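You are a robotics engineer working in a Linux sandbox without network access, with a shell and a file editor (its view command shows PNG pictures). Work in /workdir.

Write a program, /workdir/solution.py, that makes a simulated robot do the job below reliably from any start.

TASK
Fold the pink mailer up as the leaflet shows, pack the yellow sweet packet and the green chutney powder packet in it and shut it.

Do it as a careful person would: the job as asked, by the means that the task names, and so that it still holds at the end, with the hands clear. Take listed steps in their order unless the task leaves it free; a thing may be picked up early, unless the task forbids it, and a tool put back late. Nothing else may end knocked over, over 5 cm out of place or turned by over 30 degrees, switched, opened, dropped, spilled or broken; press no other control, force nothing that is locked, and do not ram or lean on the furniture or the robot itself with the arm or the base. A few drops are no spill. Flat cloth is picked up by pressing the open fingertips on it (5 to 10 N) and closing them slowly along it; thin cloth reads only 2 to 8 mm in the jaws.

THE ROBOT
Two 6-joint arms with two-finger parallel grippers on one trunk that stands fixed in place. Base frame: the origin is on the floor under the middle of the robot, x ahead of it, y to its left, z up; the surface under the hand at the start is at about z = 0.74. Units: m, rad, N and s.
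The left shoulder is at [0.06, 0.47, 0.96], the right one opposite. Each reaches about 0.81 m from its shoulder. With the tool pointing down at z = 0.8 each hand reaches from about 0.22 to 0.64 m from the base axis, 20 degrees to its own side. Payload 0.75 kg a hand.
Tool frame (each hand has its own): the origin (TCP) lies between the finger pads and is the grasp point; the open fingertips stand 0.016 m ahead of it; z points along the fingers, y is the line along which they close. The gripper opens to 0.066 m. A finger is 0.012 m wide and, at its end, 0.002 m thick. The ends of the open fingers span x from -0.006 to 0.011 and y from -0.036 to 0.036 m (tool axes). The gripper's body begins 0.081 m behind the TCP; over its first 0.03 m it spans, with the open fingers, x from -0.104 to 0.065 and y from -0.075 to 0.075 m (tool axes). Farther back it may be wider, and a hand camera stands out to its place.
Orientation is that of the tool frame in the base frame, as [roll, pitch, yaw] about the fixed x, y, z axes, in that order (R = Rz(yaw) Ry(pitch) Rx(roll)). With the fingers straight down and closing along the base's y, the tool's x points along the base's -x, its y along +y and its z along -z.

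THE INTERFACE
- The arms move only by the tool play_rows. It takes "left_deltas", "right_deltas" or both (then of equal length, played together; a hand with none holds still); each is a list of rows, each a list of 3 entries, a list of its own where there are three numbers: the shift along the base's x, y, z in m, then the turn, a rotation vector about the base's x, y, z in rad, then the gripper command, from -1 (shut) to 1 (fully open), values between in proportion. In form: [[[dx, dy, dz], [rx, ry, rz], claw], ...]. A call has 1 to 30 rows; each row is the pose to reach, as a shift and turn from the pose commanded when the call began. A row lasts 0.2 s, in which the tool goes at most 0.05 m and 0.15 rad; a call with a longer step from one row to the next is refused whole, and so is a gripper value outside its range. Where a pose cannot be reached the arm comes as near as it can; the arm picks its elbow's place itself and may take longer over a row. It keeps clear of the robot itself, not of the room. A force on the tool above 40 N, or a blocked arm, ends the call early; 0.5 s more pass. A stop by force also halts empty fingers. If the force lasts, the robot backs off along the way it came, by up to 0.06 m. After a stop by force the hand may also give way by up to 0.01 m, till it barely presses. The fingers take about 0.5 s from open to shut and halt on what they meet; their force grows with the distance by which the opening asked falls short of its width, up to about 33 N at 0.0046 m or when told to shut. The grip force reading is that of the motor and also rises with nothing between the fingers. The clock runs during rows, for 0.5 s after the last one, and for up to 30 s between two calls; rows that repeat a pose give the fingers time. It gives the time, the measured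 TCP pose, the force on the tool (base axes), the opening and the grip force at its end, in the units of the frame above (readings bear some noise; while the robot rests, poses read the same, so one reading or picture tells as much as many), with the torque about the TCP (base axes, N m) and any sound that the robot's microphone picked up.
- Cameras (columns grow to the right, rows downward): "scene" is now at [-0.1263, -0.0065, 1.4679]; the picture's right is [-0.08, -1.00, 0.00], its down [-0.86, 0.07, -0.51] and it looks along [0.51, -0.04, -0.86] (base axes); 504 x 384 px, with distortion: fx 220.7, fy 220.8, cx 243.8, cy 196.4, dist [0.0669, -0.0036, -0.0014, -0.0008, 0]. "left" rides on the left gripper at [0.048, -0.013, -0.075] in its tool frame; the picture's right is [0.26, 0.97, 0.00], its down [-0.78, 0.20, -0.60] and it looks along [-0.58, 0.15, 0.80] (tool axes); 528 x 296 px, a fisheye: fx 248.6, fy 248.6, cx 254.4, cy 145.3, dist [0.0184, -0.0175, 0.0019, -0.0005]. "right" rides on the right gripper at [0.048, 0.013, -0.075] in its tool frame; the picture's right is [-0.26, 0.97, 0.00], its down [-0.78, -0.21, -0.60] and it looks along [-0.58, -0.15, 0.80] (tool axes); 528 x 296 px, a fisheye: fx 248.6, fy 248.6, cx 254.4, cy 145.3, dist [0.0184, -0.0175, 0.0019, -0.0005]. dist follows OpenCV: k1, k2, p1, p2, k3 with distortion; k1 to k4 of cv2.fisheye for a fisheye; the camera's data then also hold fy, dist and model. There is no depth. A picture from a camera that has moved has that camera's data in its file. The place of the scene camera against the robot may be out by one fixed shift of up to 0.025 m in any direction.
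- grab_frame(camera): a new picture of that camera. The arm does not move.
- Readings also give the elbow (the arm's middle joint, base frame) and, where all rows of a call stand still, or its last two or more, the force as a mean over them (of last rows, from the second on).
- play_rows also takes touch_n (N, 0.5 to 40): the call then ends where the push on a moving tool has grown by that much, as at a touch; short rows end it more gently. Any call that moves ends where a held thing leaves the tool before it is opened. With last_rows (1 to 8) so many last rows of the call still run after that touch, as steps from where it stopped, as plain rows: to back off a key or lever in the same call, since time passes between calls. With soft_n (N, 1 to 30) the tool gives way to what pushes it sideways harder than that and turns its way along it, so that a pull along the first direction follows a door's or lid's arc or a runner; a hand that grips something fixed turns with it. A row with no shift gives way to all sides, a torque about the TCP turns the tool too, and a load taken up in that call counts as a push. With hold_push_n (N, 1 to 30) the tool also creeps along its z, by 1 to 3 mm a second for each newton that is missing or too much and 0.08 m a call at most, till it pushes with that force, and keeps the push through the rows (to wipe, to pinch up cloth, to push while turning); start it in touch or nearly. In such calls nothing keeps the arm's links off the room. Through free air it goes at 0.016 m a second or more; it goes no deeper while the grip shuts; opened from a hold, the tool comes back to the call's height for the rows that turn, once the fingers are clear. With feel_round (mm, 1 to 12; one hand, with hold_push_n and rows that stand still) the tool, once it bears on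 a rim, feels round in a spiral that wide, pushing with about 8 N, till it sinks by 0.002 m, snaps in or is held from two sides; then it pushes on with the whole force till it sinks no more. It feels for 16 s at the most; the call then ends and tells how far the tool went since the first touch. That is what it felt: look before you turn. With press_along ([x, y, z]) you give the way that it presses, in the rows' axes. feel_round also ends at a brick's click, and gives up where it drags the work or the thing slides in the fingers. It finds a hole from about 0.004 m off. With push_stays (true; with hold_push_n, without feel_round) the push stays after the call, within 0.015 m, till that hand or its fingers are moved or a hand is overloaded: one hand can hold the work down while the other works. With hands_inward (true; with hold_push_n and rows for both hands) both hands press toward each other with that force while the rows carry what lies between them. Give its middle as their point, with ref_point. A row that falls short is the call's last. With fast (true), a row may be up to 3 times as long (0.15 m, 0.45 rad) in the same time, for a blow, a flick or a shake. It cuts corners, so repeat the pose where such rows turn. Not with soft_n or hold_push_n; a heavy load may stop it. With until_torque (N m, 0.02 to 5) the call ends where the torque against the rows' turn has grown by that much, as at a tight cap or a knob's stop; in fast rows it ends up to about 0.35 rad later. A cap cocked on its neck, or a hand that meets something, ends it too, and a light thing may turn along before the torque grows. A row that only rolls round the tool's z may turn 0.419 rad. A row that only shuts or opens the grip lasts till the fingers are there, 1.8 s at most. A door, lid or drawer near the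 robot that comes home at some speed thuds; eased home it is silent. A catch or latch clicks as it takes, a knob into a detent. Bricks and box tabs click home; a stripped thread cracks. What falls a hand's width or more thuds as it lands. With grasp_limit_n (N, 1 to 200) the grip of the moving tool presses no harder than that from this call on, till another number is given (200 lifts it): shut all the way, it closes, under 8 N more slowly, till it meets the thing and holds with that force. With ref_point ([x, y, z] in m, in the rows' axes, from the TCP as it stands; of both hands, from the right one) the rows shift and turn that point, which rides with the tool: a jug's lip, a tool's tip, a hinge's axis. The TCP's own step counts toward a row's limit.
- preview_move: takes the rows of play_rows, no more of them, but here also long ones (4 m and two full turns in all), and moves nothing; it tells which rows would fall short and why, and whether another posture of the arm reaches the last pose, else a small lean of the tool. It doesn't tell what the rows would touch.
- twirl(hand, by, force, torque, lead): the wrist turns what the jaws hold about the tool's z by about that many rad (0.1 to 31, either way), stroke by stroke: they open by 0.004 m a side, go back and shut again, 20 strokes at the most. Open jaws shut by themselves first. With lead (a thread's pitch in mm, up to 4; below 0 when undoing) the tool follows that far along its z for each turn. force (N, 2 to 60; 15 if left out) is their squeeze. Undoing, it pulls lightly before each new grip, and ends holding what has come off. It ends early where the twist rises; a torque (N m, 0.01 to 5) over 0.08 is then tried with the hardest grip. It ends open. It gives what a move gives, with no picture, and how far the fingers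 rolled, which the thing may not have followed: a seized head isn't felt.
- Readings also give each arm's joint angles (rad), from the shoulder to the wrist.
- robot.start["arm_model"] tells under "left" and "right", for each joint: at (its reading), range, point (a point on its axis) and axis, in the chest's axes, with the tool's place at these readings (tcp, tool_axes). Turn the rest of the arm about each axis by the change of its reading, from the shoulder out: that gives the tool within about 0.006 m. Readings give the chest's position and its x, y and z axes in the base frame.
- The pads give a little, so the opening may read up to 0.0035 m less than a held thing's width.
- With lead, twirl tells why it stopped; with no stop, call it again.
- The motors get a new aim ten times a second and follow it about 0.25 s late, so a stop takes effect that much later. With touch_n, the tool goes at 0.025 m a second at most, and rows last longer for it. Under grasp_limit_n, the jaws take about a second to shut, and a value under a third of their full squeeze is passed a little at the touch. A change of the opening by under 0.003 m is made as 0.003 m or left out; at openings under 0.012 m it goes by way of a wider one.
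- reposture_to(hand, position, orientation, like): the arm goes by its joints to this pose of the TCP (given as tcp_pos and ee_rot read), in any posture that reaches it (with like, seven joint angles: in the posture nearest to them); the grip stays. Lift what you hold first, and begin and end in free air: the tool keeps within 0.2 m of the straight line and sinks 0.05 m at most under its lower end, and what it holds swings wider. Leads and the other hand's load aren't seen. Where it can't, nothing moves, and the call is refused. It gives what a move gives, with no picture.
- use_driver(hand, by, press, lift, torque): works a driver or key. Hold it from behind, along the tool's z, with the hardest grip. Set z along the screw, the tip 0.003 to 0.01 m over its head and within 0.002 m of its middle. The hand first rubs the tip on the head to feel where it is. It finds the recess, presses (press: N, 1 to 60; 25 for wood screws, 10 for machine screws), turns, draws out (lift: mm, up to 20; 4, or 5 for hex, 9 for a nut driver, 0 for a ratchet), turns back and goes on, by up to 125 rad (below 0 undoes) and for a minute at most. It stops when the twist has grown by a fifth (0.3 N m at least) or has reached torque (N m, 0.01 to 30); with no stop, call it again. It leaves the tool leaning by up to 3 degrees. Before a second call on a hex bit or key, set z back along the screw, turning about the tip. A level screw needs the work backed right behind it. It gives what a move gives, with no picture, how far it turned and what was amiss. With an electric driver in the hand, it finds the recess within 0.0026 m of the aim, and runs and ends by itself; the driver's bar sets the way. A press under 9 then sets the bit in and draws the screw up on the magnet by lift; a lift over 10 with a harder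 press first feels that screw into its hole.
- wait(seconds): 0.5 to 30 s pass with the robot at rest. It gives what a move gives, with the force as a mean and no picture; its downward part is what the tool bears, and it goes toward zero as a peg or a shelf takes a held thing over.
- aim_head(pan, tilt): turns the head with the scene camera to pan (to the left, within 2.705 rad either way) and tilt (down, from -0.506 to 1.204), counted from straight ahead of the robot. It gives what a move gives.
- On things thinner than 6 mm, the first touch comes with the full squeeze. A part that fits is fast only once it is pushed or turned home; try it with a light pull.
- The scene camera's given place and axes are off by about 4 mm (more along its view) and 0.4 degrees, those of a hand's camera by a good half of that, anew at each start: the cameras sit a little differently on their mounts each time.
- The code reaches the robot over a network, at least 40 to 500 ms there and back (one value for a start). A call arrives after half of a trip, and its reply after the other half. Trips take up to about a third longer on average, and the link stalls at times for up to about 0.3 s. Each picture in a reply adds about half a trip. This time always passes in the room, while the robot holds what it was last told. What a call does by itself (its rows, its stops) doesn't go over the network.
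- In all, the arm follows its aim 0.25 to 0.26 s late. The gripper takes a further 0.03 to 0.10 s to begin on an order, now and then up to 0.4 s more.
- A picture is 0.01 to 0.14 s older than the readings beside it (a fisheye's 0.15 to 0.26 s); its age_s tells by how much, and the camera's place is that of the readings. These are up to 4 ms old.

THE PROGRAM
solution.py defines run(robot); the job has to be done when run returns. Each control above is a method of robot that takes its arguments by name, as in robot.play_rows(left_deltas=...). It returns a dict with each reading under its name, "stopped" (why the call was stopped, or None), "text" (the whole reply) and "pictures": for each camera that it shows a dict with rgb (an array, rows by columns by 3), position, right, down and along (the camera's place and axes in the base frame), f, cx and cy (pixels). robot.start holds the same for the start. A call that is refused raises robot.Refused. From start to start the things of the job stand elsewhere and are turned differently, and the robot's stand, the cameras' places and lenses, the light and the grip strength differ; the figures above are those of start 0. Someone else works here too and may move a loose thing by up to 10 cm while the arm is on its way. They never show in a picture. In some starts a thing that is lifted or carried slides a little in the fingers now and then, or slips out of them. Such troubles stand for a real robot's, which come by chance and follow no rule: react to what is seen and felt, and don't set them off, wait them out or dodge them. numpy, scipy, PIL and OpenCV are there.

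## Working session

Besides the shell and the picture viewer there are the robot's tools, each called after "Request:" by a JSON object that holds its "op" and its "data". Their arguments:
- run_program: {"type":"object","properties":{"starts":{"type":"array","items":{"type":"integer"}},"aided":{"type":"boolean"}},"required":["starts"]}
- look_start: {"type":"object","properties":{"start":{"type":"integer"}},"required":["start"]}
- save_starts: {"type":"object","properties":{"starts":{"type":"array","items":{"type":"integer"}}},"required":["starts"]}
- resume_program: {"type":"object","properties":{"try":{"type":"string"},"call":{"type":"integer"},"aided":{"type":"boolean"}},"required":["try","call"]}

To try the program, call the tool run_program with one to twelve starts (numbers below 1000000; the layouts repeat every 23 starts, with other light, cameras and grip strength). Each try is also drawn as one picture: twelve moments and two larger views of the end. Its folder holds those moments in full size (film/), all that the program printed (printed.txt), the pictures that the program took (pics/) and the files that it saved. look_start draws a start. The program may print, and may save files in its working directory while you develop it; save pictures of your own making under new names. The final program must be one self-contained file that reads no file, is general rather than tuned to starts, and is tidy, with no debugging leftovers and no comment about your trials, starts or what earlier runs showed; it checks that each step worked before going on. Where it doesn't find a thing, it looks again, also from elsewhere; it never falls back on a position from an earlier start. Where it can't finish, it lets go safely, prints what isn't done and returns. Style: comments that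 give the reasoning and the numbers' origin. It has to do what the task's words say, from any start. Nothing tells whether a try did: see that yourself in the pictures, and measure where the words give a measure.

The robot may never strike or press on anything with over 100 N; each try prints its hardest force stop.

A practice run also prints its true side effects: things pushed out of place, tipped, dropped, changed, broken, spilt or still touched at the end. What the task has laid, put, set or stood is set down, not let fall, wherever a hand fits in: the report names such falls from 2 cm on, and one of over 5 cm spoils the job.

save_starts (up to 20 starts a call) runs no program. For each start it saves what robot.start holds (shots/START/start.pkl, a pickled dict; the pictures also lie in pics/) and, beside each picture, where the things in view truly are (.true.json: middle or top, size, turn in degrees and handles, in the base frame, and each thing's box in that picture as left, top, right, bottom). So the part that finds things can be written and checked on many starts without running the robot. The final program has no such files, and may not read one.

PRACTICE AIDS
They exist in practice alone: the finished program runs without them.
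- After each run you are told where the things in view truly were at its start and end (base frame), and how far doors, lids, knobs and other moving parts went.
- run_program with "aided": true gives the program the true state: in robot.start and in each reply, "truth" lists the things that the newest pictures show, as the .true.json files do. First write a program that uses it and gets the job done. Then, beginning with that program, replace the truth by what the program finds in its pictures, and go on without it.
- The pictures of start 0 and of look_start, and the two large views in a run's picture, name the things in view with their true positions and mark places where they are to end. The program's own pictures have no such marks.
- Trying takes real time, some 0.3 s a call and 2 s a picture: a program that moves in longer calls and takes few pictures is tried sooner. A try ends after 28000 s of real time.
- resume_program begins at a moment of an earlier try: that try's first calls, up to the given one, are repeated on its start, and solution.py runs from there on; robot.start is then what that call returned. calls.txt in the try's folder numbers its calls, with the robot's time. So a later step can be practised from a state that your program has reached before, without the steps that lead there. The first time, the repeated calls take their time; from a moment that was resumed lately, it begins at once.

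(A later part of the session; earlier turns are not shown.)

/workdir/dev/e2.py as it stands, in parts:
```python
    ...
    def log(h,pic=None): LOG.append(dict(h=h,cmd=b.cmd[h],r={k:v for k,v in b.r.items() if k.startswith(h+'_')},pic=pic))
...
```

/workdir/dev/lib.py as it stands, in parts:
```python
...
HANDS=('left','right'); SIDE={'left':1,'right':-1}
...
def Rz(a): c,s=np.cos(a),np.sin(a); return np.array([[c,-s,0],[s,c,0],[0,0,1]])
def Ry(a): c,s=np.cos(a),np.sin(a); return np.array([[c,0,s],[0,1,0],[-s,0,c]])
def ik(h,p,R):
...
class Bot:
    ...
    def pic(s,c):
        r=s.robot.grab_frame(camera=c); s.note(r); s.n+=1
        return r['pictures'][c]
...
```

Request:
{"op": "run_program", "data": {"starts": [3,16], "aided": true}}

```text
start 3: the program ran to its end; ended at 174 s after 124 calls; force stops 0; side effects: none; picture: runs/006_start3/film.png
truly, at the start (base frame, m): pink mailer middle [0.334, -0.015, 0.741], turned -90.0 degrees; yellow sweet packet middle [0.421, 0.314, 0.751], turned 158.0 degrees; pink mailer inside top [0.338, -0.015, 0.743], turned -90.0 degrees; green chutney powder packet middle [0.551, -0.204, 0.749], turned -39.0 degrees; pink mailer left wall top middle [0.334, 0.143, 0.741], turned to 0.0 degrees (shut 90.0, open 0.0); pink mailer left inner wall middle [0.334, 0.177, 0.741], turned to 0.0 degrees (shut 90.0, open 0.0); pink mailer left back ear middle [0.421, 0.098, 0.741], turned to 0.0 degrees (shut 90.0, open 0.0); pink mailer left outer wall middle [0.334, 0.108, 0.741], turned to -0.0 degrees (shut 90.0, open 0.0); pink mailer left lid wing middle [0.509, 0.088, 0.741], turned to 0.0 degrees (shut 90.0, open 0.0); pink mailer left front ear middle [0.248, 0.098, 0.741], turned to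 -0.0 degrees (shut 90.0, open 0.0); pink mailer back wall middle [0.423, -0.015, 0.741], turned to -0.0 degrees (shut 90.0, open 0.0); pink mailer lid middle [0.509, -0.015, 0.741], turned to -0.0 degrees (shut 90.0, open 0.0); pink mailer front wall middle [0.247, -0.015, 0.741], turned to 0.0 degrees (shut 90.0, open 0.0); pink mailer tuck flap middle [0.592, -0.015, 0.741], turned to -0.0 degrees (shut 90.0, open 0.0); pink mailer right back ear middle [0.421, -0.127, 0.741], turned to 0.0 degrees (shut 90.0, open 0.0); pink mailer right outer wall middle [0.334, -0.137, 0.741], turned to -0.0 degrees (shut 90.0, open 0.0)
truly, at the end (base frame, m): pink mailer middle [0.334, -0.015, 0.741], turned -90.0 degrees; yellow sweet packet middle [0.421, 0.314, 0.751], turned 158.0 degrees; pink mailer inside top [0.338, -0.015, 0.743], turned -90.0 degrees; green chutney powder packet middle [0.551, -0.204, 0.749], turned -39.0 degrees; pink mailer right inner wall middle [0.334, -0.206, 0.741], turned to 0.0 degrees (shut 90.0, open 0.0); pink mailer left inner wall middle [0.334, 0.177, 0.741], turned to 0.0 degrees (shut 90.0, open 0.0); pink mailer right wall top middle [0.334, -0.172, 0.741], turned to 0.0 degrees (shut 90.0, open 0.0); pink mailer left wall top middle [0.334, 0.143, 0.741], turned to 0.0 degrees (shut 90.0, open 0.0); pink mailer right outer wall middle [0.334, -0.137, 0.741], turned to -0.0 degrees (shut 90.0, open 0.0); pink mailer left outer wall middle [0.334, 0.108, 0.741], turned to -0.0 degrees (shut 90.0, open 0.0); pink mailer right front ear middle [0.248, -0.127, 0.741], turned to -0.0 degrees (shut 90.0, open 0.0); pink mailer right back ear middle [0.421, -0.127, 0.741], turned to 0.0 degrees (shut 90.0, open 0.0); pink mailer left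 front ear middle [0.248, 0.098, 0.741], turned to -0.0 degrees (shut 90.0, open 0.0); pink mailer left back ear middle [0.421, 0.098, 0.741], turned to 0.0 degrees (shut 90.0, open 0.0); pink mailer right lid wing middle [0.509, -0.117, 0.741], turned to 0.0 degrees (shut 90.0, open 0.0); pink mailer left lid wing middle [0.509, 0.088, 0.741], turned to 0.0 degrees (shut 90.0, open 0.0)
truly, parts that move: pink mailer left wall top turns from 90 (shut) to 0 (open) degrees: 0 at the start, 0 to 0 on the way, 0 at the end; pink mailer left inner wall turns from 90 (shut) to 0 (open) degrees: 0 at the start, 0 to 0 on the way, 0 at the end; pink mailer left back ear turns from 90 (shut) to 0 (open) degrees: 0 at the start, 0 to 0 on the way, 0 at the end; pink mailer left outer wall turns from 90 (shut) to 0 (open) degrees: -0 at the start, -0 to -0 on the way, -0 at the end; pink mailer left lid wing turns from 90 (shut) to 0 (open) degrees: 0 at the start, 0 to 0 on the way, 0 at the end; pink mailer left front ear turns from 90 (shut) to 0 (open) degrees: -0 at the start, -0 to -0 on the way, -0 at the end; pink mailer back wall turns from 90 (shut) to 0 (open) degrees: -0 at the start, -0 to -0 on the way, -0 at the end; pink mailer lid turns from 90 (shut) to 0 (open) degrees: -0 at the start, -0 to -0 on the way, -0 at the end
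0.07, 0.0]
right_grip_width: 0.0659
right_gripper_force: 0.0
right_joint angles: [-0.716, 0.035, 0.0, 1.66, -0.002, 1.473, -0.712]
right_elbow: [0.113, -0.516, 1.258]
chest position: [0.0002, -0.0, 0.9602]
chest axes: [[1.0, 0.0, 0.0], [0.0, 1.0, 0.0], [0.0, 0.0, 1.0]]
head pan, tilt: [0.276, 1.086]
3, 0.04]
right_grip_width: 0.0659
right_gripper_force: 0.0
right_joint angles: [0.555, -0.086, 0.0, 1.897, 0.002, 1.361, 0.555]
right_elbow: [0.0881, -0.4518, 1.2639]
chest position: [0.0002, -0.0, 0.9602]
chest axes: [[1.0, 0.0, 0.0], [0.0, 1.0, 0.0], [0.0, 0.0, 1.0]]
head pan, tilt: [0.276, 1.086]

start 16: the program ran to its end; ended at 195 s after 124 calls; force stops 0; side effects: none; picture: runs/006_start16/film.png
truly, at the start (base frame, m): pink mailer middle [0.362, -0.042, 0.741], turned -84.0 degrees; yellow sweet packet middle [0.5, 0.2, 0.751], turned -108.0 degrees; pink mailer inside top [0.366, -0.041, 0.743], turned -84.0 degrees; green chutney powder packet middle [0.564, -0.233, 0.749], turned 87.0 degrees; pink mailer right inner wall middle [0.384, -0.232, 0.741], turned to 0.0 degrees (shut 90.0, open 0.0); pink mailer right wall top middle [0.38, -0.198, 0.741], turned to 0.0 degrees (shut 90.0, open 0.0); pink mailer left inner wall middle [0.341, 0.149, 0.741], turned to 0.0 degrees (shut 90.0, open 0.0); pink mailer left wall top middle [0.345, 0.115, 0.741], turned to 0.0 degrees (shut 90.0, open 0.0); pink mailer right outer wall middle [0.376, -0.163, 0.741], turned to -0.0 degrees (shut 90.0, open 0.0); pink mailer left outer wall middle [0.349, 0.08, 0.741], turned to -0.0 degrees (shut 90.0, open 0.0); pink mailer right back ear middle [0.461, -0.144, 0.741], turned to 0.0 degrees (shut 90.0, open 0.0); pink mailer left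 front ear middle [0.264, 0.06, 0.741], turned to -0.0 degrees (shut 90.0, open 0.0); pink mailer right front ear middle [0.289, -0.163, 0.741], turned to -0.0 degrees (shut 90.0, open 0.0); pink mailer left back ear middle [0.436, 0.08, 0.741], turned to 0.0 degrees (shut 90.0, open 0.0); pink mailer right lid wing middle [0.548, -0.124, 0.741], turned to 0.0 degrees (shut 90.0, open 0.0); pink mailer front wall middle [0.275, -0.051, 0.741], turned to 0.0 degrees (shut 90.0, open 0.0)
truly, at the end (base frame, m): pink mailer middle [0.362, -0.042, 0.741], turned -84.0 degrees; yellow sweet packet middle [0.5, 0.2, 0.751], turned -108.0 degrees; pink mailer inside top [0.366, -0.041, 0.743], turned -84.0 degrees; green chutney powder packet middle [0.564, -0.233, 0.749], turned 87.0 degrees; pink mailer right inner wall middle [0.384, -0.232, 0.741], turned to 0.0 degrees (shut 90.0, open 0.0); pink mailer right wall top middle [0.38, -0.198, 0.741], turned to 0.0 degrees (shut 90.0, open 0.0); pink mailer right front ear middle [0.289, -0.163, 0.741], turned to -0.0 degrees (shut 90.0, open 0.0); pink mailer right outer wall middle [0.376, -0.163, 0.741], turned to -0.0 degrees (shut 90.0, open 0.0); pink mailer left inner wall middle [0.341, 0.149, 0.741], turned to 0.0 degrees (shut 90.0, open 0.0); pink mailer left wall top middle [0.345, 0.115, 0.741], turned to 0.0 degrees (shut 90.0, open 0.0); pink mailer right back ear middle [0.461, -0.144, 0.741], turned to 0.0 degrees (shut 90.0, open 0.0); pink mailer left outer wall middle [0.349, 0.08, 0.741], turned to -0.0 degrees (shut 90.0, open 0.0); pink mailer left back ear middle [0.436, 0.08, 0.741], turned to 0.0 degrees (shut 90.0, open 0.0); pink mailer left front ear middle [0.264, 0.06, 0.741], turned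 to -0.0 degrees (shut 90.0, open 0.0); pink mailer front wall middle [0.275, -0.051, 0.741], turned to 0.0 degrees (shut 90.0, open 0.0); pink mailer right lid wing middle [0.548, -0.124, 0.741], turned to 0.0 degrees (shut 90.0, open 0.0)
truly, parts that move: pink mailer right inner wall turns from 90 (shut) to 0 (open) degrees: 0 at the start, 0 to 0 on the way, 0 at the end; pink mailer right wall top turns from 90 (shut) to 0 (open) degrees: 0 at the start, 0 to 0 on the way, 0 at the end; pink mailer left inner wall turns from 90 (shut) to 0 (open) degrees: 0 at the start, 0 to 0 on the way, 0 at the end; pink mailer left wall top turns from 90 (shut) to 0 (open) degrees: 0 at the start, 0 to 0 on the way, 0 at the end; pink mailer right outer wall turns from 90 (shut) to 0 (open) degrees: -0 at the start, -0 to -0 on the way, -0 at the end; pink mailer left outer wall turns from 90 (shut) to 0 (open) degrees: -0 at the start, -0 to -0 on the way, -0 at the end; pink mailer right back ear turns from 90 (shut) to 0 (open) degrees: 0 at the start, 0 to 0 on the way, 0 at the end; pink mailer left front ear turns from 90 (shut) to 0 (open) degrees: -0 at the start, -0 to -0 on the way, -0 at the end
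, -0.04, -0.01]
right_grip_width: 0.066
right_gripper_force: 0.0
right_joint angles: [0.576, 0.18, 0.0, 1.433, 0.0, 1.553, 0.572]
right_elbow: [0.154, -0.4088, 1.244]
chest position: [-0.0, 0.0001, 0.9601]
chest axes: [[1.0, 0.0, 0.0], [0.0, 1.0, 0.0], [0.0, 0.0, 1.0]]
head pan, tilt: [0.209, 1.037]
0.02, -0.01]
right_grip_width: 0.066
right_gripper_force: 0.1
right_joint angles: [0.567, -0.086, 0.0, 1.895, 0.0, 1.358, 0.562]
right_elbow: [0.0889, -0.452, 1.2639]
chest position: [-0.0, 0.0001, 0.9601]
chest axes: [[1.0, 0.0, 0.0], [0.0, 1.0, 0.0], [0.0, 0.0, 1.0]]
head pan, tilt: [0.209, 1.037]
```

```bash
cd /workdir; ls runs/006_start3; cat > dev/an1.py <<'E'
import pickle,sys; sys.path.insert(0,'/workdir/dev')
from lib import *
def fk(h,q):
    s=-SIDE[h]; A=Rz(s*q[0]); sh=np.array([0.06,0.47*SIDE[h],0.96])
    R2=A@Ry(q[1]); el=sh+R2@[0.0595,0,0.3]; R4=A@Ry(q[1]+q[2]); w=el+R4@[0,0,0.3]
    R5=R4@Rz(s*q[3]); R6=R5@Ry(q[4]); R=R6@Rz(s*q[5]); p=w+0.1997*R[:,2]
    ax=[s*A[:,2],A[:,1],A[:,1],s*R4[:,2],R5[:,1],s*R6[:,2]]; pt=[sh,sh,el,w,w,w]
    J=np.array([np.r_[np.cross(a,p-o),a] for a,o in zip(ax,pt)]).T
    return p,R,J
if __name__=='__main__':
  for run in ('006_start3','006_start16'):
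    L=pickle.load(open(f'/workdir/runs/{run}/log.pkl','rb'))['log']
    for h in HANDS:
        X=[l for l in L if l['h']==h]
        q=np.array([np.array(l['r'][h+'_joint angles'])[[0,1,3,4,5,6]] for l in X]); qc=np.array([ik(h,*l['cmd'])[0] for l in X])
        e=(q-qc); dq=np.diff(q,axis=0,prepend=q[:1])
        tau=np.array([fk(h,qq)[2].T@np.r_[l['r'].get(h+'_mean force',l['r'][h+'_force']),l['r'][h+'_wrist_torque']] for qq,l in zip(q,X)])
        pe=np.array([fk(h,qq)[0]-l['r'][h+'_tcp_pos'] for qq,l in zip(q,X)])
        print(run,h,'fk err',pe.mean(0)*1000,pe.std(0)*1000)
        for j in range(6):
            m=abs(dq[:,j])>0.012; m[0]=False
            A=np.c_[np.ones(m.sum()),np.sign(dq[m,j])]; c,res,_,_=np.linalg.lstsq(A,e[m,j],rcond=None)
            k=np.polyfit(e[:,j],tau[:,j],1)
            print('  j',j,m.sum(),'off,dead mrad',(c*1000).round(1),'sd',(np.std(e[m,j]-A@c)*1000).round(1),'kp,t0',k.round(2),'corr',np.corrcoef(e[:,j],tau[:,j])[0,1].round(2))
E
python3 dev/an1.py
```

```text
calls.txt
film
film.png
log.pkl
pics
printed.txt
solution.py
006_start3 left fk err [-0.0245  0.0958  0.0438] [0.2987 0.2758 0.3418]
  j 0 33 off,dead mrad [ 0.8 -4.7] sd 1.6 kp,t0 [ 4.01 -0.06] corr 0.05
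  j 1 30 off,dead mrad [ 21.3 -10.7] sd 6.5 kp,t0 [-0.57  0.24] corr -0.03
  j 2 42 off,dead mrad [ 9.7 -7.9] sd 5.3 kp,t0 [97.65 -0.88] corr 0.9
  j 3 21 off,dead mrad [-2.5 -2.5] sd 2.7 kp,t0 [-6.16 -0.01] corr -0.17
  j 4 36 off,dead mrad [ 0.8 -3.3] sd 4.1 kp,t0 [-64.3   -0.02] corr -0.42
  j 5 37 off,dead mrad [-0.1 -5.9] sd 3.4 kp,t0 [5.16 0.01] corr 0.74
006_start3 right fk err [-0.0762 -0.0779  0.0866] [0.3087 0.2246 0.3592]
  j 0 32 off,dead mrad [ 0.6 -3.5] sd 1.6 kp,t0 [11.47  0.05] corr 0.15
  j 1 31 off,dead mrad [ 17.5 -10.1] sd 5.2 kp,t0 [-1.09  0.17] corr -0.05
  j 2 38 off,dead mrad [ 8.7 -6.3] sd 3.8 kp,t0 [104.8   -0.82] corr 0.81
  j 3 18 off,dead mrad [-2.1 -3.9] sd 2.1 kp,t0 [ 8.46 -0.02] corr 0.28
  j 4 31 off,dead mrad [ 0.7 -1.2] sd 3.3 kp,t0 [-7.93  0.07] corr -0.04
  j 5 30 off,dead mrad [-0.2 -4.9] sd 3.5 kp,t0 [4.45 0.  ] corr 0.7
006_start16 left fk err [-0.0248  0.1205 -0.0056] [0.273  0.249  0.2707]
  j 0 30 off,dead mrad [-0.5 -4.3] sd 1.6 kp,t0 [31.65  0.03] corr 0.33
  j 1 36 off,dead mrad [ 17.4 -10.1] sd 6.9 kp,t0 [-8.24  0.38] corr -0.36
  j 2 35 off,dead mrad [ 9.8 -9.9] sd 5.4 kp,t0 [92.68 -0.87] corr 0.87
  j 3 26 off,dead mrad [-2.5 -3.6] sd 4.7 kp,t0 [ 0.2  -0.04] corr 0.01
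  j 4 37 off,dead mrad [-0.8 -1.8] sd 3.4 kp,t0 [-65.38  -0.12] corr -0.3
  j 5 33 off,dead mrad [-1.1 -6. ] sd 5.5 kp,t0 [ 3.62 -0.  ] corr 0.62
006_start16 right fk err [-0.1044  0.0413  0.1044] [0.251  0.2848 0.3715]
  j 0 31 off,dead mrad [ 0.1 -4.4] sd 2.0 kp,t0 [14.57 -0.04] corr 0.16
  j 1 32 off,dead mrad [18.9 -9.6] sd 6.4 kp,t0 [-6.36  0.38] corr -0.27
  j 2 38 off,dead mrad [ 8.  -7.4] sd 4.5 kp,t0 [100.21  -0.83] corr 0.83
  j 3 19 off,dead mrad [-2.5 -2. ] sd 3.7 kp,t0 [8.96 0.01] corr 0.25
  j 4 38 off,dead mrad [-0.3 -1.6] sd 3.6 kp,t0 [-76.93  -0.04] corr -0.36
  j 5 33 off,dead mrad [ 0.2 -5.1] sd 3.2 kp,t0 [ 3.91 -0.  ] corr 0.74
```

```bash
cd /workdir; cat > dev/an2.py <<'E'
from an1 import *
def grav(h,q):
    # lever arms for unit weights at elbow, wrist, tcp
    p,R,J=fk(h,q); Jt=-J[2]
    w=p-0.1997*R[:,2]; Jw=-(J[2]+np.array([np.cross(J[3:,j],w-p)[2] for j in range(6)]))
    cam=R@[-0.05,0,0]; Jc=-np.array([np.cross(J[3:,j],cam)[2] for j in range(6)])
    el=(Ry(q[1])@[0.0595,0,0.3])[0]
    return np.c_[Jt,Jw,Jc,np.r_[0,el,0,0,0,0]]
if __name__=='__main__':
  for run in ('006_start3','006_start16'):
    L=pickle.load(open(f'/workdir/runs/{run}/log.pkl','rb'))['log']
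    for h in HANDS:
        X=[l for l in L if l['h']==h]
        q=np.array([ik(h,np.array(l['r'][h+'_tcp_pos']),Rot.from_euler('xyz',l['r'][h+'_ee_rot']).as_matrix())[0] for l in X])
        q=np.array([np.array(l['r'][h+'_joint angles'])[[0,1,3,4,5,6]] for l in X]); qc=np.array([ik(h,*l['cmd'])[0] for l in X])
        e=(q-qc); dq=np.diff(q,axis=0,prepend=q[:1]); G=np.array([grav(h,x) for x in q])
        print(run,h)
        for j in range(6):
            m=abs(dq[:,j])>0.012; m[0]=False; m&=abs(dq[:,j])<0.15
            cols={0:[],1:[0,3],2:[0],3:[0],4:[0],5:[2]}[j]
            A=np.c_[np.ones(m.sum()),np.sign(dq[m,j]),G[m,j][:,cols]]; c,res,_,_=np.linalg.lstsq(A,e[m,j],rcond=None)
            print('  j',j,m.sum(),'off,dead,g',(c*1000).round(1),'sd',(np.std(e[m,j]-A@c)*1000).round(1))
        if run=='006_start3' and h=='left':
            for i in range(1,24): print((dq[i]*1000).round().astype(int),(e[i]*1000).round().astype(int),G[i,1,0].round(2),G[i,2,0].round(2),X[i]['r'][h+'_force'])
E
cd dev; python3 an2.py
```

```text
006_start3 left
  j 0 23 off,dead,g [ 0.6 -4.8] sd 1.4
  j 1 19 off,dead,g [  4.8 -11.5   0.1  83.3] sd 6.1
  j 2 27 off,dead,g [ 15.6  -8.  -25.2] sd 3.7
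  j 3 8 off,dead,g [-1.1 -3.  39.8] sd 1.1
  j 4 22 off,dead,g [ 1.5 -2.2 69.5] sd 2.3
  j 5 22 off,dead,g [-0.7 -6.1 30.5] sd 2.7
[  120   970 -1134   236   518  -675] [-3 10 17 -4 -5  6] 0.5 0.23 [-4.9, 4.6, -0.7]
[-22   2 -35  -4  53 -18] [ 6 22 20 -1 -6  7] 0.49 0.22 [-2.4, 2.1, -1.7]
[-40   9 -39 -12  24 -38] [  7   4  28   0 -10   7] 0.49 0.22 [-6.3, 4.3, -0.5]
[-158  -63  503  529 -473 1340] [ 6 40 -1 -7  4 -5] 0.48 0.22 [4.7, -2.6, -1.4]
[ -1 -40  52   0 -14   0] [ 6 36  1 -8 -1  5] 0.48 0.22 [5.8, -2.4, -1.9]
[-25 -44  82   0 -14 -40] [ 4 34 -1 -3  1  9] 0.46 0.21 [3.8, -2.1, -1.9]
[ 499 -321  234 -801 -527  812] [-3 31 12  7  8 -9] 0.5 0.32 [0.2, 0.7, -1.9]
[ 28 -40  25 -11   2  33] [ -6  30   0   7   5 -12] 0.49 0.32 [2.4, -4.4, -1.7]
[-21  -7  36   2 -30 -16] [ 5 29  7 -1  1  7] 0.49 0.32 [1.7, -4.1, -0.6]
[-321  450 -558  752  491 -937] [ 3  9 18 -2 -3  3] 0.53 0.27 [-4.4, 3.4, -0.3]
[  2 -38  87   7 -30 -14] [-6 37  2 -2  2  5] 0.52 0.27 [5.2, -3.8, -1.8]
[   0   82 -192  -14   75   45] [ 3  5 23 -3 -5 -8] 0.55 0.28 [-4.0, 4.1, 0.3]
[ 384 -377  496 -525 -363 -609] [-4 33  0  1  9  4] 0.5 0.3 [2.5, -4.1, -0.5]
[ 14   0 -30  -7  28  11] [-5 24 14 -1  5 -6] 0.5 0.31 [-1.4, 1.9, -1.9]
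[  0  15 -40   0  11   2] [-2  6 17  0  5 -4] 0.51 0.31 [-2.3, 4.4, -1.1]
[-119  -22  182  248 -248 1083] [ 7 32  3 -4  6 -1] 0.51 0.32 [2.8, -3.2, -2.1]
[  2 -26  14  -4   1  21] [-6 33  3  1  0 -4] 0.51 0.32 [2.7, -3.1, -0.9]
[ 21  34 -79 -17  27  40] [-7  8 17  1  2 -5] 0.52 0.33 [-1.9, 3.1, -0.1]
[ -276  -310   478   -65    66 -1965] [ 7 25  6  0 -2  4] 0.37 0.26 [1.8, -1.5, -1.2]
[ 40  -2 -21  -7  12  49] [-3 16 19  1 -2 -7] 0.38 0.26 [-1.3, 0.8, -1.0]
[-19 -63  91   5 -23 -30] [ 6 24 -1 -4  5  6] 0.35 0.26 [2.9, -2.6, -0.5]
[  60  611 -763  339  179 1962] [ -5   9  20  -6  -1 -12] 0.53 0.29 [-3.2, 3.9, 1.0]
[  41   45 -108  -12   22   77] [-5 13 11 -3 -2 -8] 0.55 0.3 [-3.1, 3.9, -0.3]
006_start3 right
  j 0 22 off,dead,g [ 0.5 -3.9] sd 1.6
  j 1 20 off,dead,g [  1.7 -11.1  25.5  23.8] sd 5.1
  j 2 24 off,dead,g [ 2.1 -6.4 25.5] sd 2.9
  j 3 4 off,dead,g [-0.6 -2.5 16.6] sd 0.9
  j 4 18 off,dead,g [ 2.1 -0.8 27.9] sd 2.8
  j 5 16 off,dead,g [-0.9 -4.  83.7] sd 2.5
006_start16 left
  j 0 24 off,dead,g [-0.4 -4.5] sd 1.5
  j 1 25 off,dead,g [ 12.2 -10.7 -19.   77.3] sd 4.9
  j 2 22 off,dead,g [ 1.7 -8.9 28.9] sd 3.9
  j 3 17 off,dead,g [ 10.3  -1.4 150.9] sd 3.2
  j 4 27 off,dead,g [-0.1 -1.3 22. ] sd 3.0
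  j 5 20 off,dead,g [-0.9 -6.4 17.2] sd 4.9
006_start16 right
  j 0 23 off,dead,g [ 0.  -4.5] sd 2.2
  j 1 19 off,dead,g [ 10.7 -11.8 -17.6  83.9] sd 3.0
  j 2 20 off,dead,g [-2.5 -7.6 40.3] sd 3.5
  j 3 9 off,dead,g [ 0.4 -2.1 31.6] sd 2.6
  j 4 26 off,dead,g [ 0.3 -1.  24.8] sd 3.0
  j 5 18 off,dead,g [-0.1 -4.2 -3.3] sd 3.1
```

```bash
cd /workdir; cat > dev/vis0.py <<'E'
from lib import *
import pickle
from scipy.optimize import least_squares
from scipy import ndimage as ndi
def project(pic,Xc):
    x=Xc[:,0]; y=Xc[:,1]; z=Xc[:,2]; k=pic['dist']
    if pic['model']=='fisheye':
        r=np.hypot(x,y)+1e-12; t=np.arctan2(r,z); t2=t*t
        s=t*(1+t2*(k[0]+t2*(k[1]+t2*(k[2]+t2*k[3]))))/r; a,b=x*s,y*s
    else:
        a,b=x/z,y/z; r2=a*a+b*b; s=1+r2*(k[0]+r2*(k[1]+r2*k[4]))
        a,b=a*s+2*k[2]*a*b+k[3]*(r2+2*a*a),b*s+k[2]*(r2+2*b*b)+2*k[3]*a*b
    return np.c_[pic['cx']+pic['f']*a,pic['cy']+pic['fy']*b]
def campose(pic):
    C=np.column_stack([pic['right'],pic['down'],pic['along']]); return np.array(pic['position']),Rot.from_matrix(C).as_matrix()
def rectify(pic,c,C,w=0.0026,res=0.0005):
    U,V=np.meshgrid(np.arange(0.30,-0.135,-res),np.arange(0.24,-0.24,-res),indexing='ij')
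    X=np.c_[U.ravel(),V.ravel(),np.full(U.size,w)]
    uv=project(pic,(X-c)@C).astype(np.float32)
    return cv2.remap(pic['rgb'],uv[:,0].reshape(U.shape),uv[:,1].reshape(U.shape),cv2.INTER_LINEAR)
E
cat > dev/an3.py <<'E'
from vis0 import *
P=np.load('poses.npy')
L=pickle.load(open('/workdir/runs/006_start3/log.pkl','rb'))['log']
M=(np.r_[P[3][:2],0.74],Rz(P[3][2]))
T=[]
for l in [l for l in L if l['pic'] is not None][::3]:
    c,C=campose(l['pic']); T.append(rectify(l['pic'],M[1].T@(c-M[0]),M[1].T@C,res=0.0011))
cv2.imwrite('../v/a.png',np.vstack([np.hstack(T[i:i+4]) for i in (0,4,8)])[:,:,::-1])
E
cd dev; python3 an3.py
```

```text
(no output)
```

View /workdir/v/a.png

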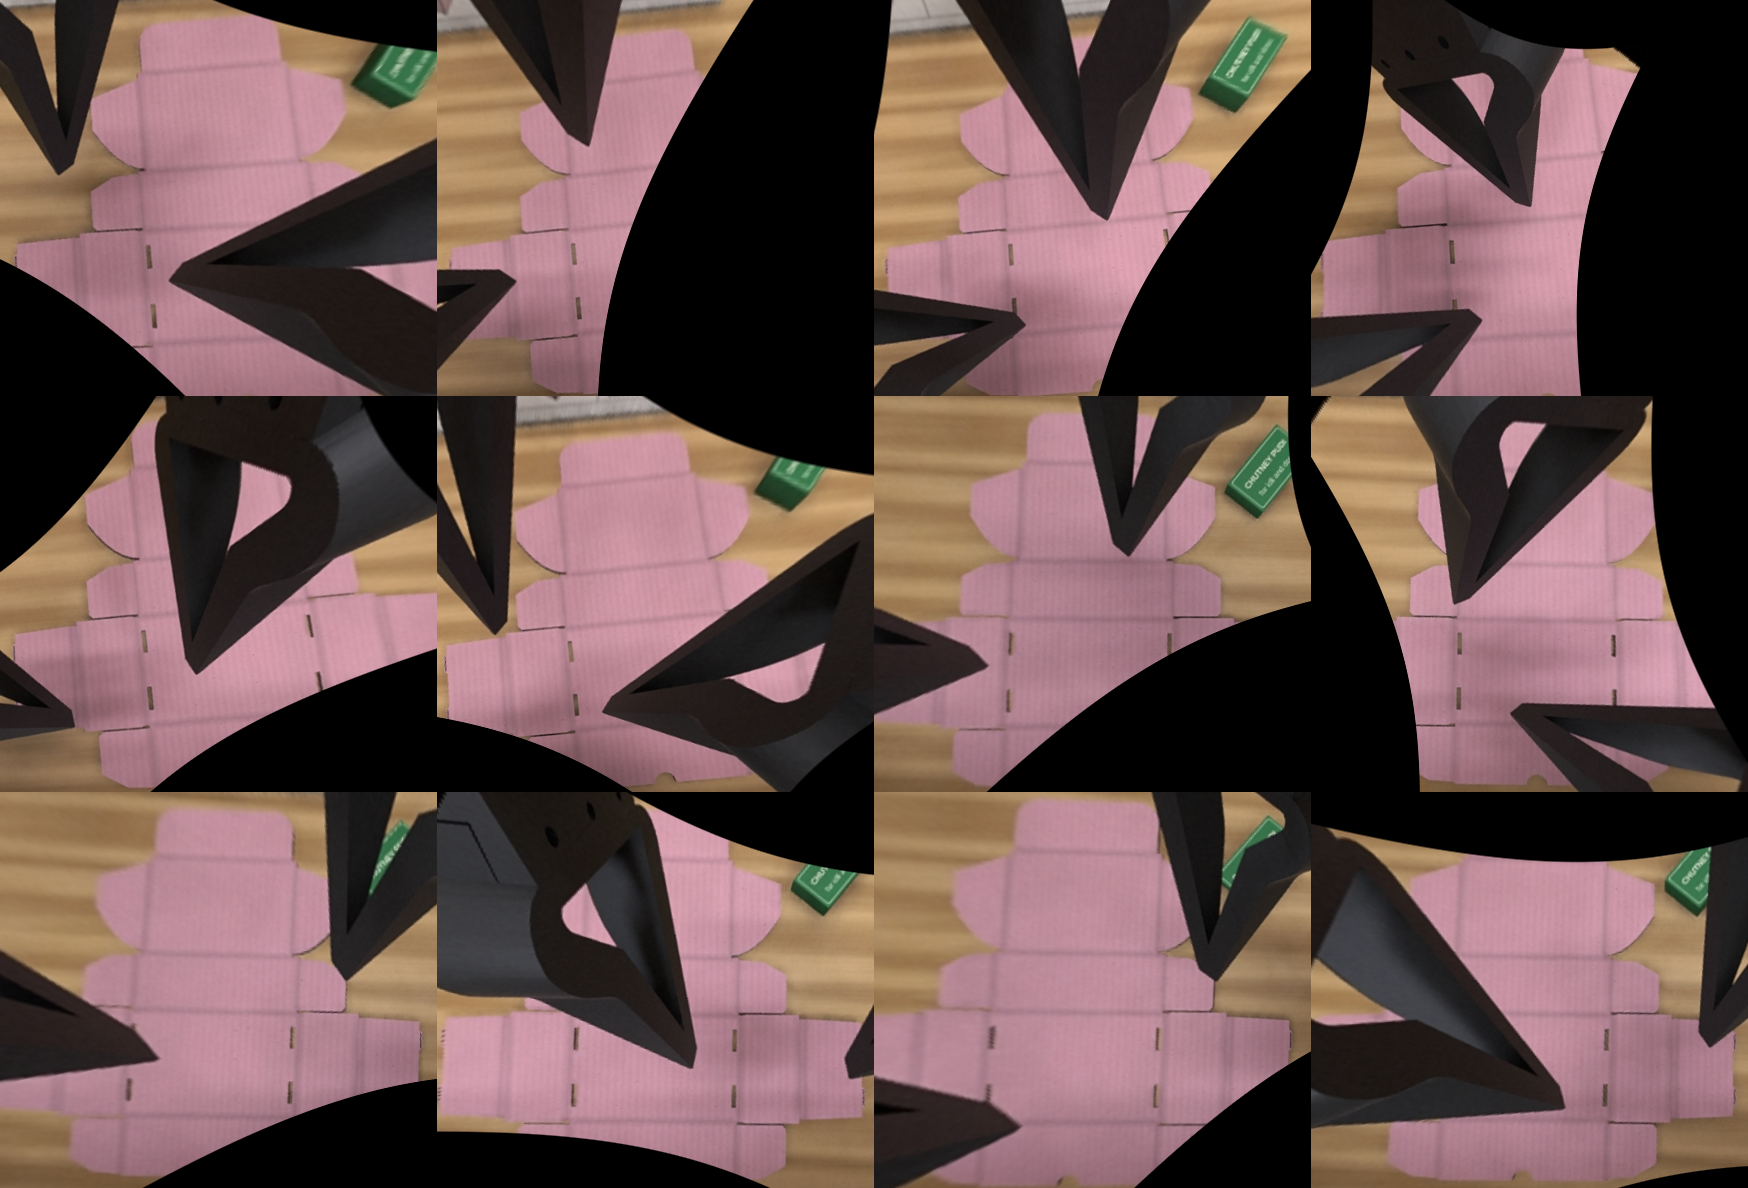

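```bash
cd /workdir/dev; cat >> vis0.py <<'E'
HALF=np.array([[-118.5,14],[-118.5,87],[-116,90],[-116,112],[-103,137.5],[-59,137.5],[np.nan]*2,[-56,139],[-56,153],[np.nan]*2,[-54,161],[-54,222.5],[np.nan]*2,[-14,222.5],[14,222.5],[np.nan]*2,[54,222.5],[54,161],[np.nan]*2,[56,153],[56,139],[np.nan]*2,[59,137.5],[103,137.5],[116,112],[np.nan]*2,[124,95],[135,112],[155,128],[180,134],[207,133],[222,95],[np.nan]*2,[233,76],[275,76],[283,71],[286,62],[286,0]])/1000
def samples(H,step=0.004):
    P=[];N=[]
    for sg in (1,-1):
        for a,b in zip(H[:-1],H[1:]):
            if np.isnan(a[0]+b[0]): continue
            L=np.linalg.norm(b-a); n=max(1,int(L/step)); t=(np.arange(n)+0.5)/n; d=(b-a)/L
            P.append((a+t[:,None]*(b-a))*[1,sg]); N.append(np.tile(np.array([-d[1],d[0]])*[1,sg],(n,1)))
    return np.vstack(P),np.vstack(N)
def feat(pic):
    im=cv2.GaussianBlur(pic['rgb'].astype(np.float32),(0,0),0.7)
    return (im[...,2]-im[...,1])/(im.sum(2)+30)*3,im.mean(2),(im[...,0]-im[...,1])/(im.sum(2)+30)*3
def fitpose(pic,c,C,H,ranges=(25,15,8,4,3)):
    P,N=samples(H); X=np.c_[P,np.full(len(P),0.0018)]; X2=X+np.c_[N,np.zeros(len(N))]*0.001
    F,G,A=feat(pic); dark=ndi.binary_dilation(G<0.45*np.percentile(G,80),iterations=3)
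    for rg in ranges:
        uv=project(pic,(X-c)@C); t=project(pic,(X+np.c_[-N[:,1],N[:,0],0*N[:,0]]*0.001-c)@C)-uv
        n=np.c_[-t[:,1],t[:,0]]; n/=np.linalg.norm(n,axis=1)[:,None]; n*=np.sign(((project(pic,(X2-c)@C)-uv)*n).sum(1))[:,None]
        s=np.arange(-rg-2,rg+2.01,0.5); Q=uv[:,None]+s[None,:,None]*n[:,None]
        g=ndi.map_coordinates(F,[Q[...,1],Q[...,0]],order=1,cval=np.nan); dk=ndi.map_coordinates(dark.astype(np.uint8),[Q[...,1],Q[...,0]],order=0,cval=1)
        d=np.nan_to_num(g[:,:-4]-g[:,4:])*(1-dk[:,2:-2]); k=d[:,1:-1].argmax(1)+1; i=np.arange(len(k))
        ok=(d[i,k]>0.12)&(dk[i,k+2]==0)&(((X-c)@C)[:,2]>0.02)
        sub=0.5*(d[i,k-1]-d[i,k+1])/np.minimum(d[i,k-1]-2*d[i,k]+d[i,k+1],-1e-6)
        E=uv+(s[k+2]+0.5*np.clip(sub,-1,1))[:,None]*n
        def res(x): return ((project(pic,(X[ok]-c-x[:3])@(Rot.from_rotvec(x[3:]).as_matrix()@C))-E[ok])*n[ok]).sum(1)
        r=least_squares(lambda x:np.r_[res(x),x[:3]/0.02,x[3:]/0.1],np.zeros(6),loss='soft_l1',f_scale=max(0.5,rg/8)); x=r.x
        c=c+x[:3]; C=Rot.from_rotvec(x[3:]).as_matrix()@C
    e=r.fun[:-6]; cov=np.linalg.inv(r.jac.T@r.jac)
    return c,C,ok.sum(),np.median(abs(e)),cov
E
cat > an3.py <<'E'
from vis0 import *
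P=np.load('poses.npy'); T=[]; OUT=[]
for st in (3,16):
  L=pickle.load(open(f'/workdir/runs/006_start{st}/log.pkl','rb'))['log']
  M=(np.r_[P[st][:2],0.74],Rz(P[st][2]))
  for i,l in enumerate(L):
    if l['pic'] is None: continue
    c0,C0=campose(l['pic']); c0,C0=M[1].T@(c0-M[0]),M[1].T@C0
    c,C,n,e,cov=fitpose(l['pic'],c0,C0,HALF)
    OUT.append(dict(st=st,h=l['h'],c=M[0]+M[1]@c,C=M[1]@C,n=n,e=e,l=l,prev=L[i-1],cov=cov,M=M))
    im=rectify(l['pic'],c,C,res=0.0005).astype(np.float32); im[im.mean(2)<70]=np.nan
    if e<1.2 and n>100: T.append(im); T.append(im[:,::-1])
print([(o['n'],round(o['e'],1)) for o in OUT].__repr__().replace('np.int64','').replace('np.float64',''))
pickle.dump(OUT,open('fits.pkl','wb'))
im=np.nan_to_num(np.nanmedian(np.array(T)[:,:,:500],0)).astype(np.uint8)[:,:,::-1]
im=cv2.resize(im,None,fx=2,fy=2,interpolation=cv2.INTER_CUBIC)
px=lambda p:(int(round((0.24-p[1])/0.00025+0.5)),int(round((0.30-p[0])/0.00025+0.5)))
cv2.imwrite('mosaic.png',im)
for p in samples(HALF)[0]: cv2.circle(im,px(p),1,(255,0,0),-1)
for u in np.arange(-0.12,0.3,0.02): cv2.putText(im,'%.0f'%(u*1000),px((u,0.24)),0,0.5,(0,0,0),1); cv2.line(im,px((u,0.24)),px((u,0.232)),(0,0,0))
for v in np.arange(0,0.24,0.02): cv2.putText(im,'%.0f'%(v*1000),px((0.296,v)),0,0.5,(0,0,0),1); cv2.line(im,px((0.3,v)),px((0.292,v)),(0,0,0))
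cv2.imwrite('../v/a.png',im)
E
python3 an3.py 2>&1 | grep -v -i warn
```

```text
(no output)
```

View /workdir/v/a.png

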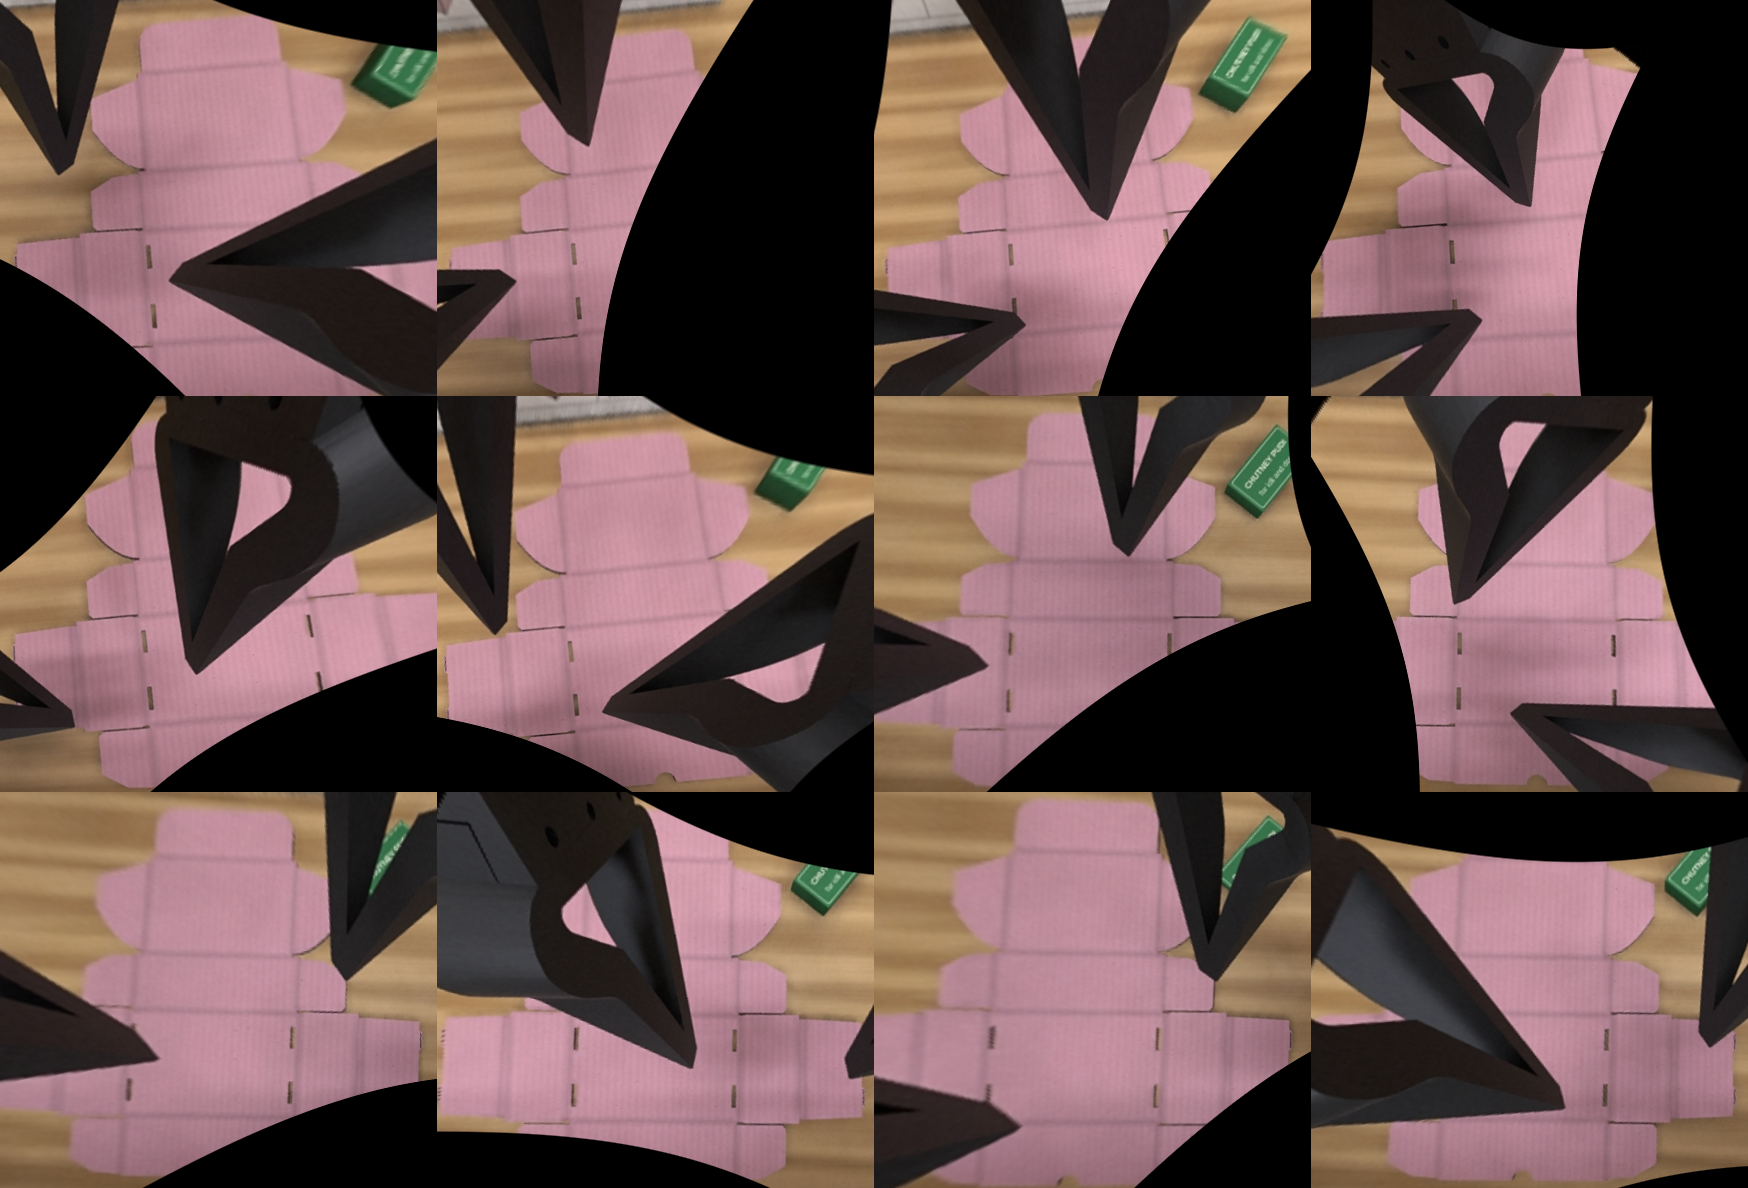

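```bash
cd /workdir/dev; sed -i 's/T.append(im); T.append(im\[:,::-1\])/T.append(im[:,:500].astype(np.float16)); T.append(im[:,::-1][:,:500].astype(np.float16))/; s/im=np.nan_to_num(np.nanmedian(np.array(T)\[:,:,:500\],0)).astype(np.uint8)\[:,:,::-1\]/im=np.vstack([np.nan_to_num(np.nanmedian(np.array([t[i:i+30] for t in T],np.float32),0)) for i in range(0,len(T[0]),30)]).astype(np.uint8)[:,:,::-1]/' an3.py; rm ../v/a.png; python3 -W ignore an3.py; echo rc $?
```

```text
[((193), (0.4)), ((77), (0.3)), ((135), (0.5)), ((132), (0.5)), ((157), (0.7)), ((165), (0.5)), ((144), (0.7)), ((143), (0.7)), ((244), (0.6)), ((100), (0.7)), ((223), (0.6)), ((221), (0.6)), ((139), (0.8)), ((138), (0.5)), ((183), (0.5)), ((204), (0.5)), ((122), (0.8)), ((161), (0.5)), ((176), (0.7)), ((167), (0.7)), ((113), (0.4)), ((129), (0.5)), ((163), (0.5)), ((158), (0.6)), ((207), (0.4)), ((189), (0.5)), ((159), (0.5)), ((163), (1.0)), ((159), (0.5)), ((170), (0.7)), ((195), (0.3)), ((165), (0.7)), ((191), (0.6)), ((195), (0.5)), ((237), (0.6)), ((134), (0.7)), ((134), (0.7)), ((183), (0.7)), ((241), (0.5)), ((239), (0.4)), ((150), (0.7)), ((238), (0.5)), ((144), (0.6)), ((143), (0.6)), ((110), (0.4)), ((136), (0.8)), ((244), (0.4)), ((245), (0.4)), ((166), (0.9)), ((85), (0.3)), ((159), (0.5)), ((195), (0.5)), ((126), (0.4)), ((170), (0.5)), ((229), (0.4)), ((132), (0.6)), ((144), (0.8)), ((166), (0.6)), ((115), (0.7)), ((136), (0.6)), ((123), (0.6)), ((133), (0.7)), ((161), (0.6)), ((133), (0.7)), ((128), (0.8)), ((140), (0.8)), ((157), (0.8)), ((163), (0.7)), ((135), (0.8)), ((143), (0.7)), ((191), (0.4)), ((138), (0.8))]
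rc 0
```

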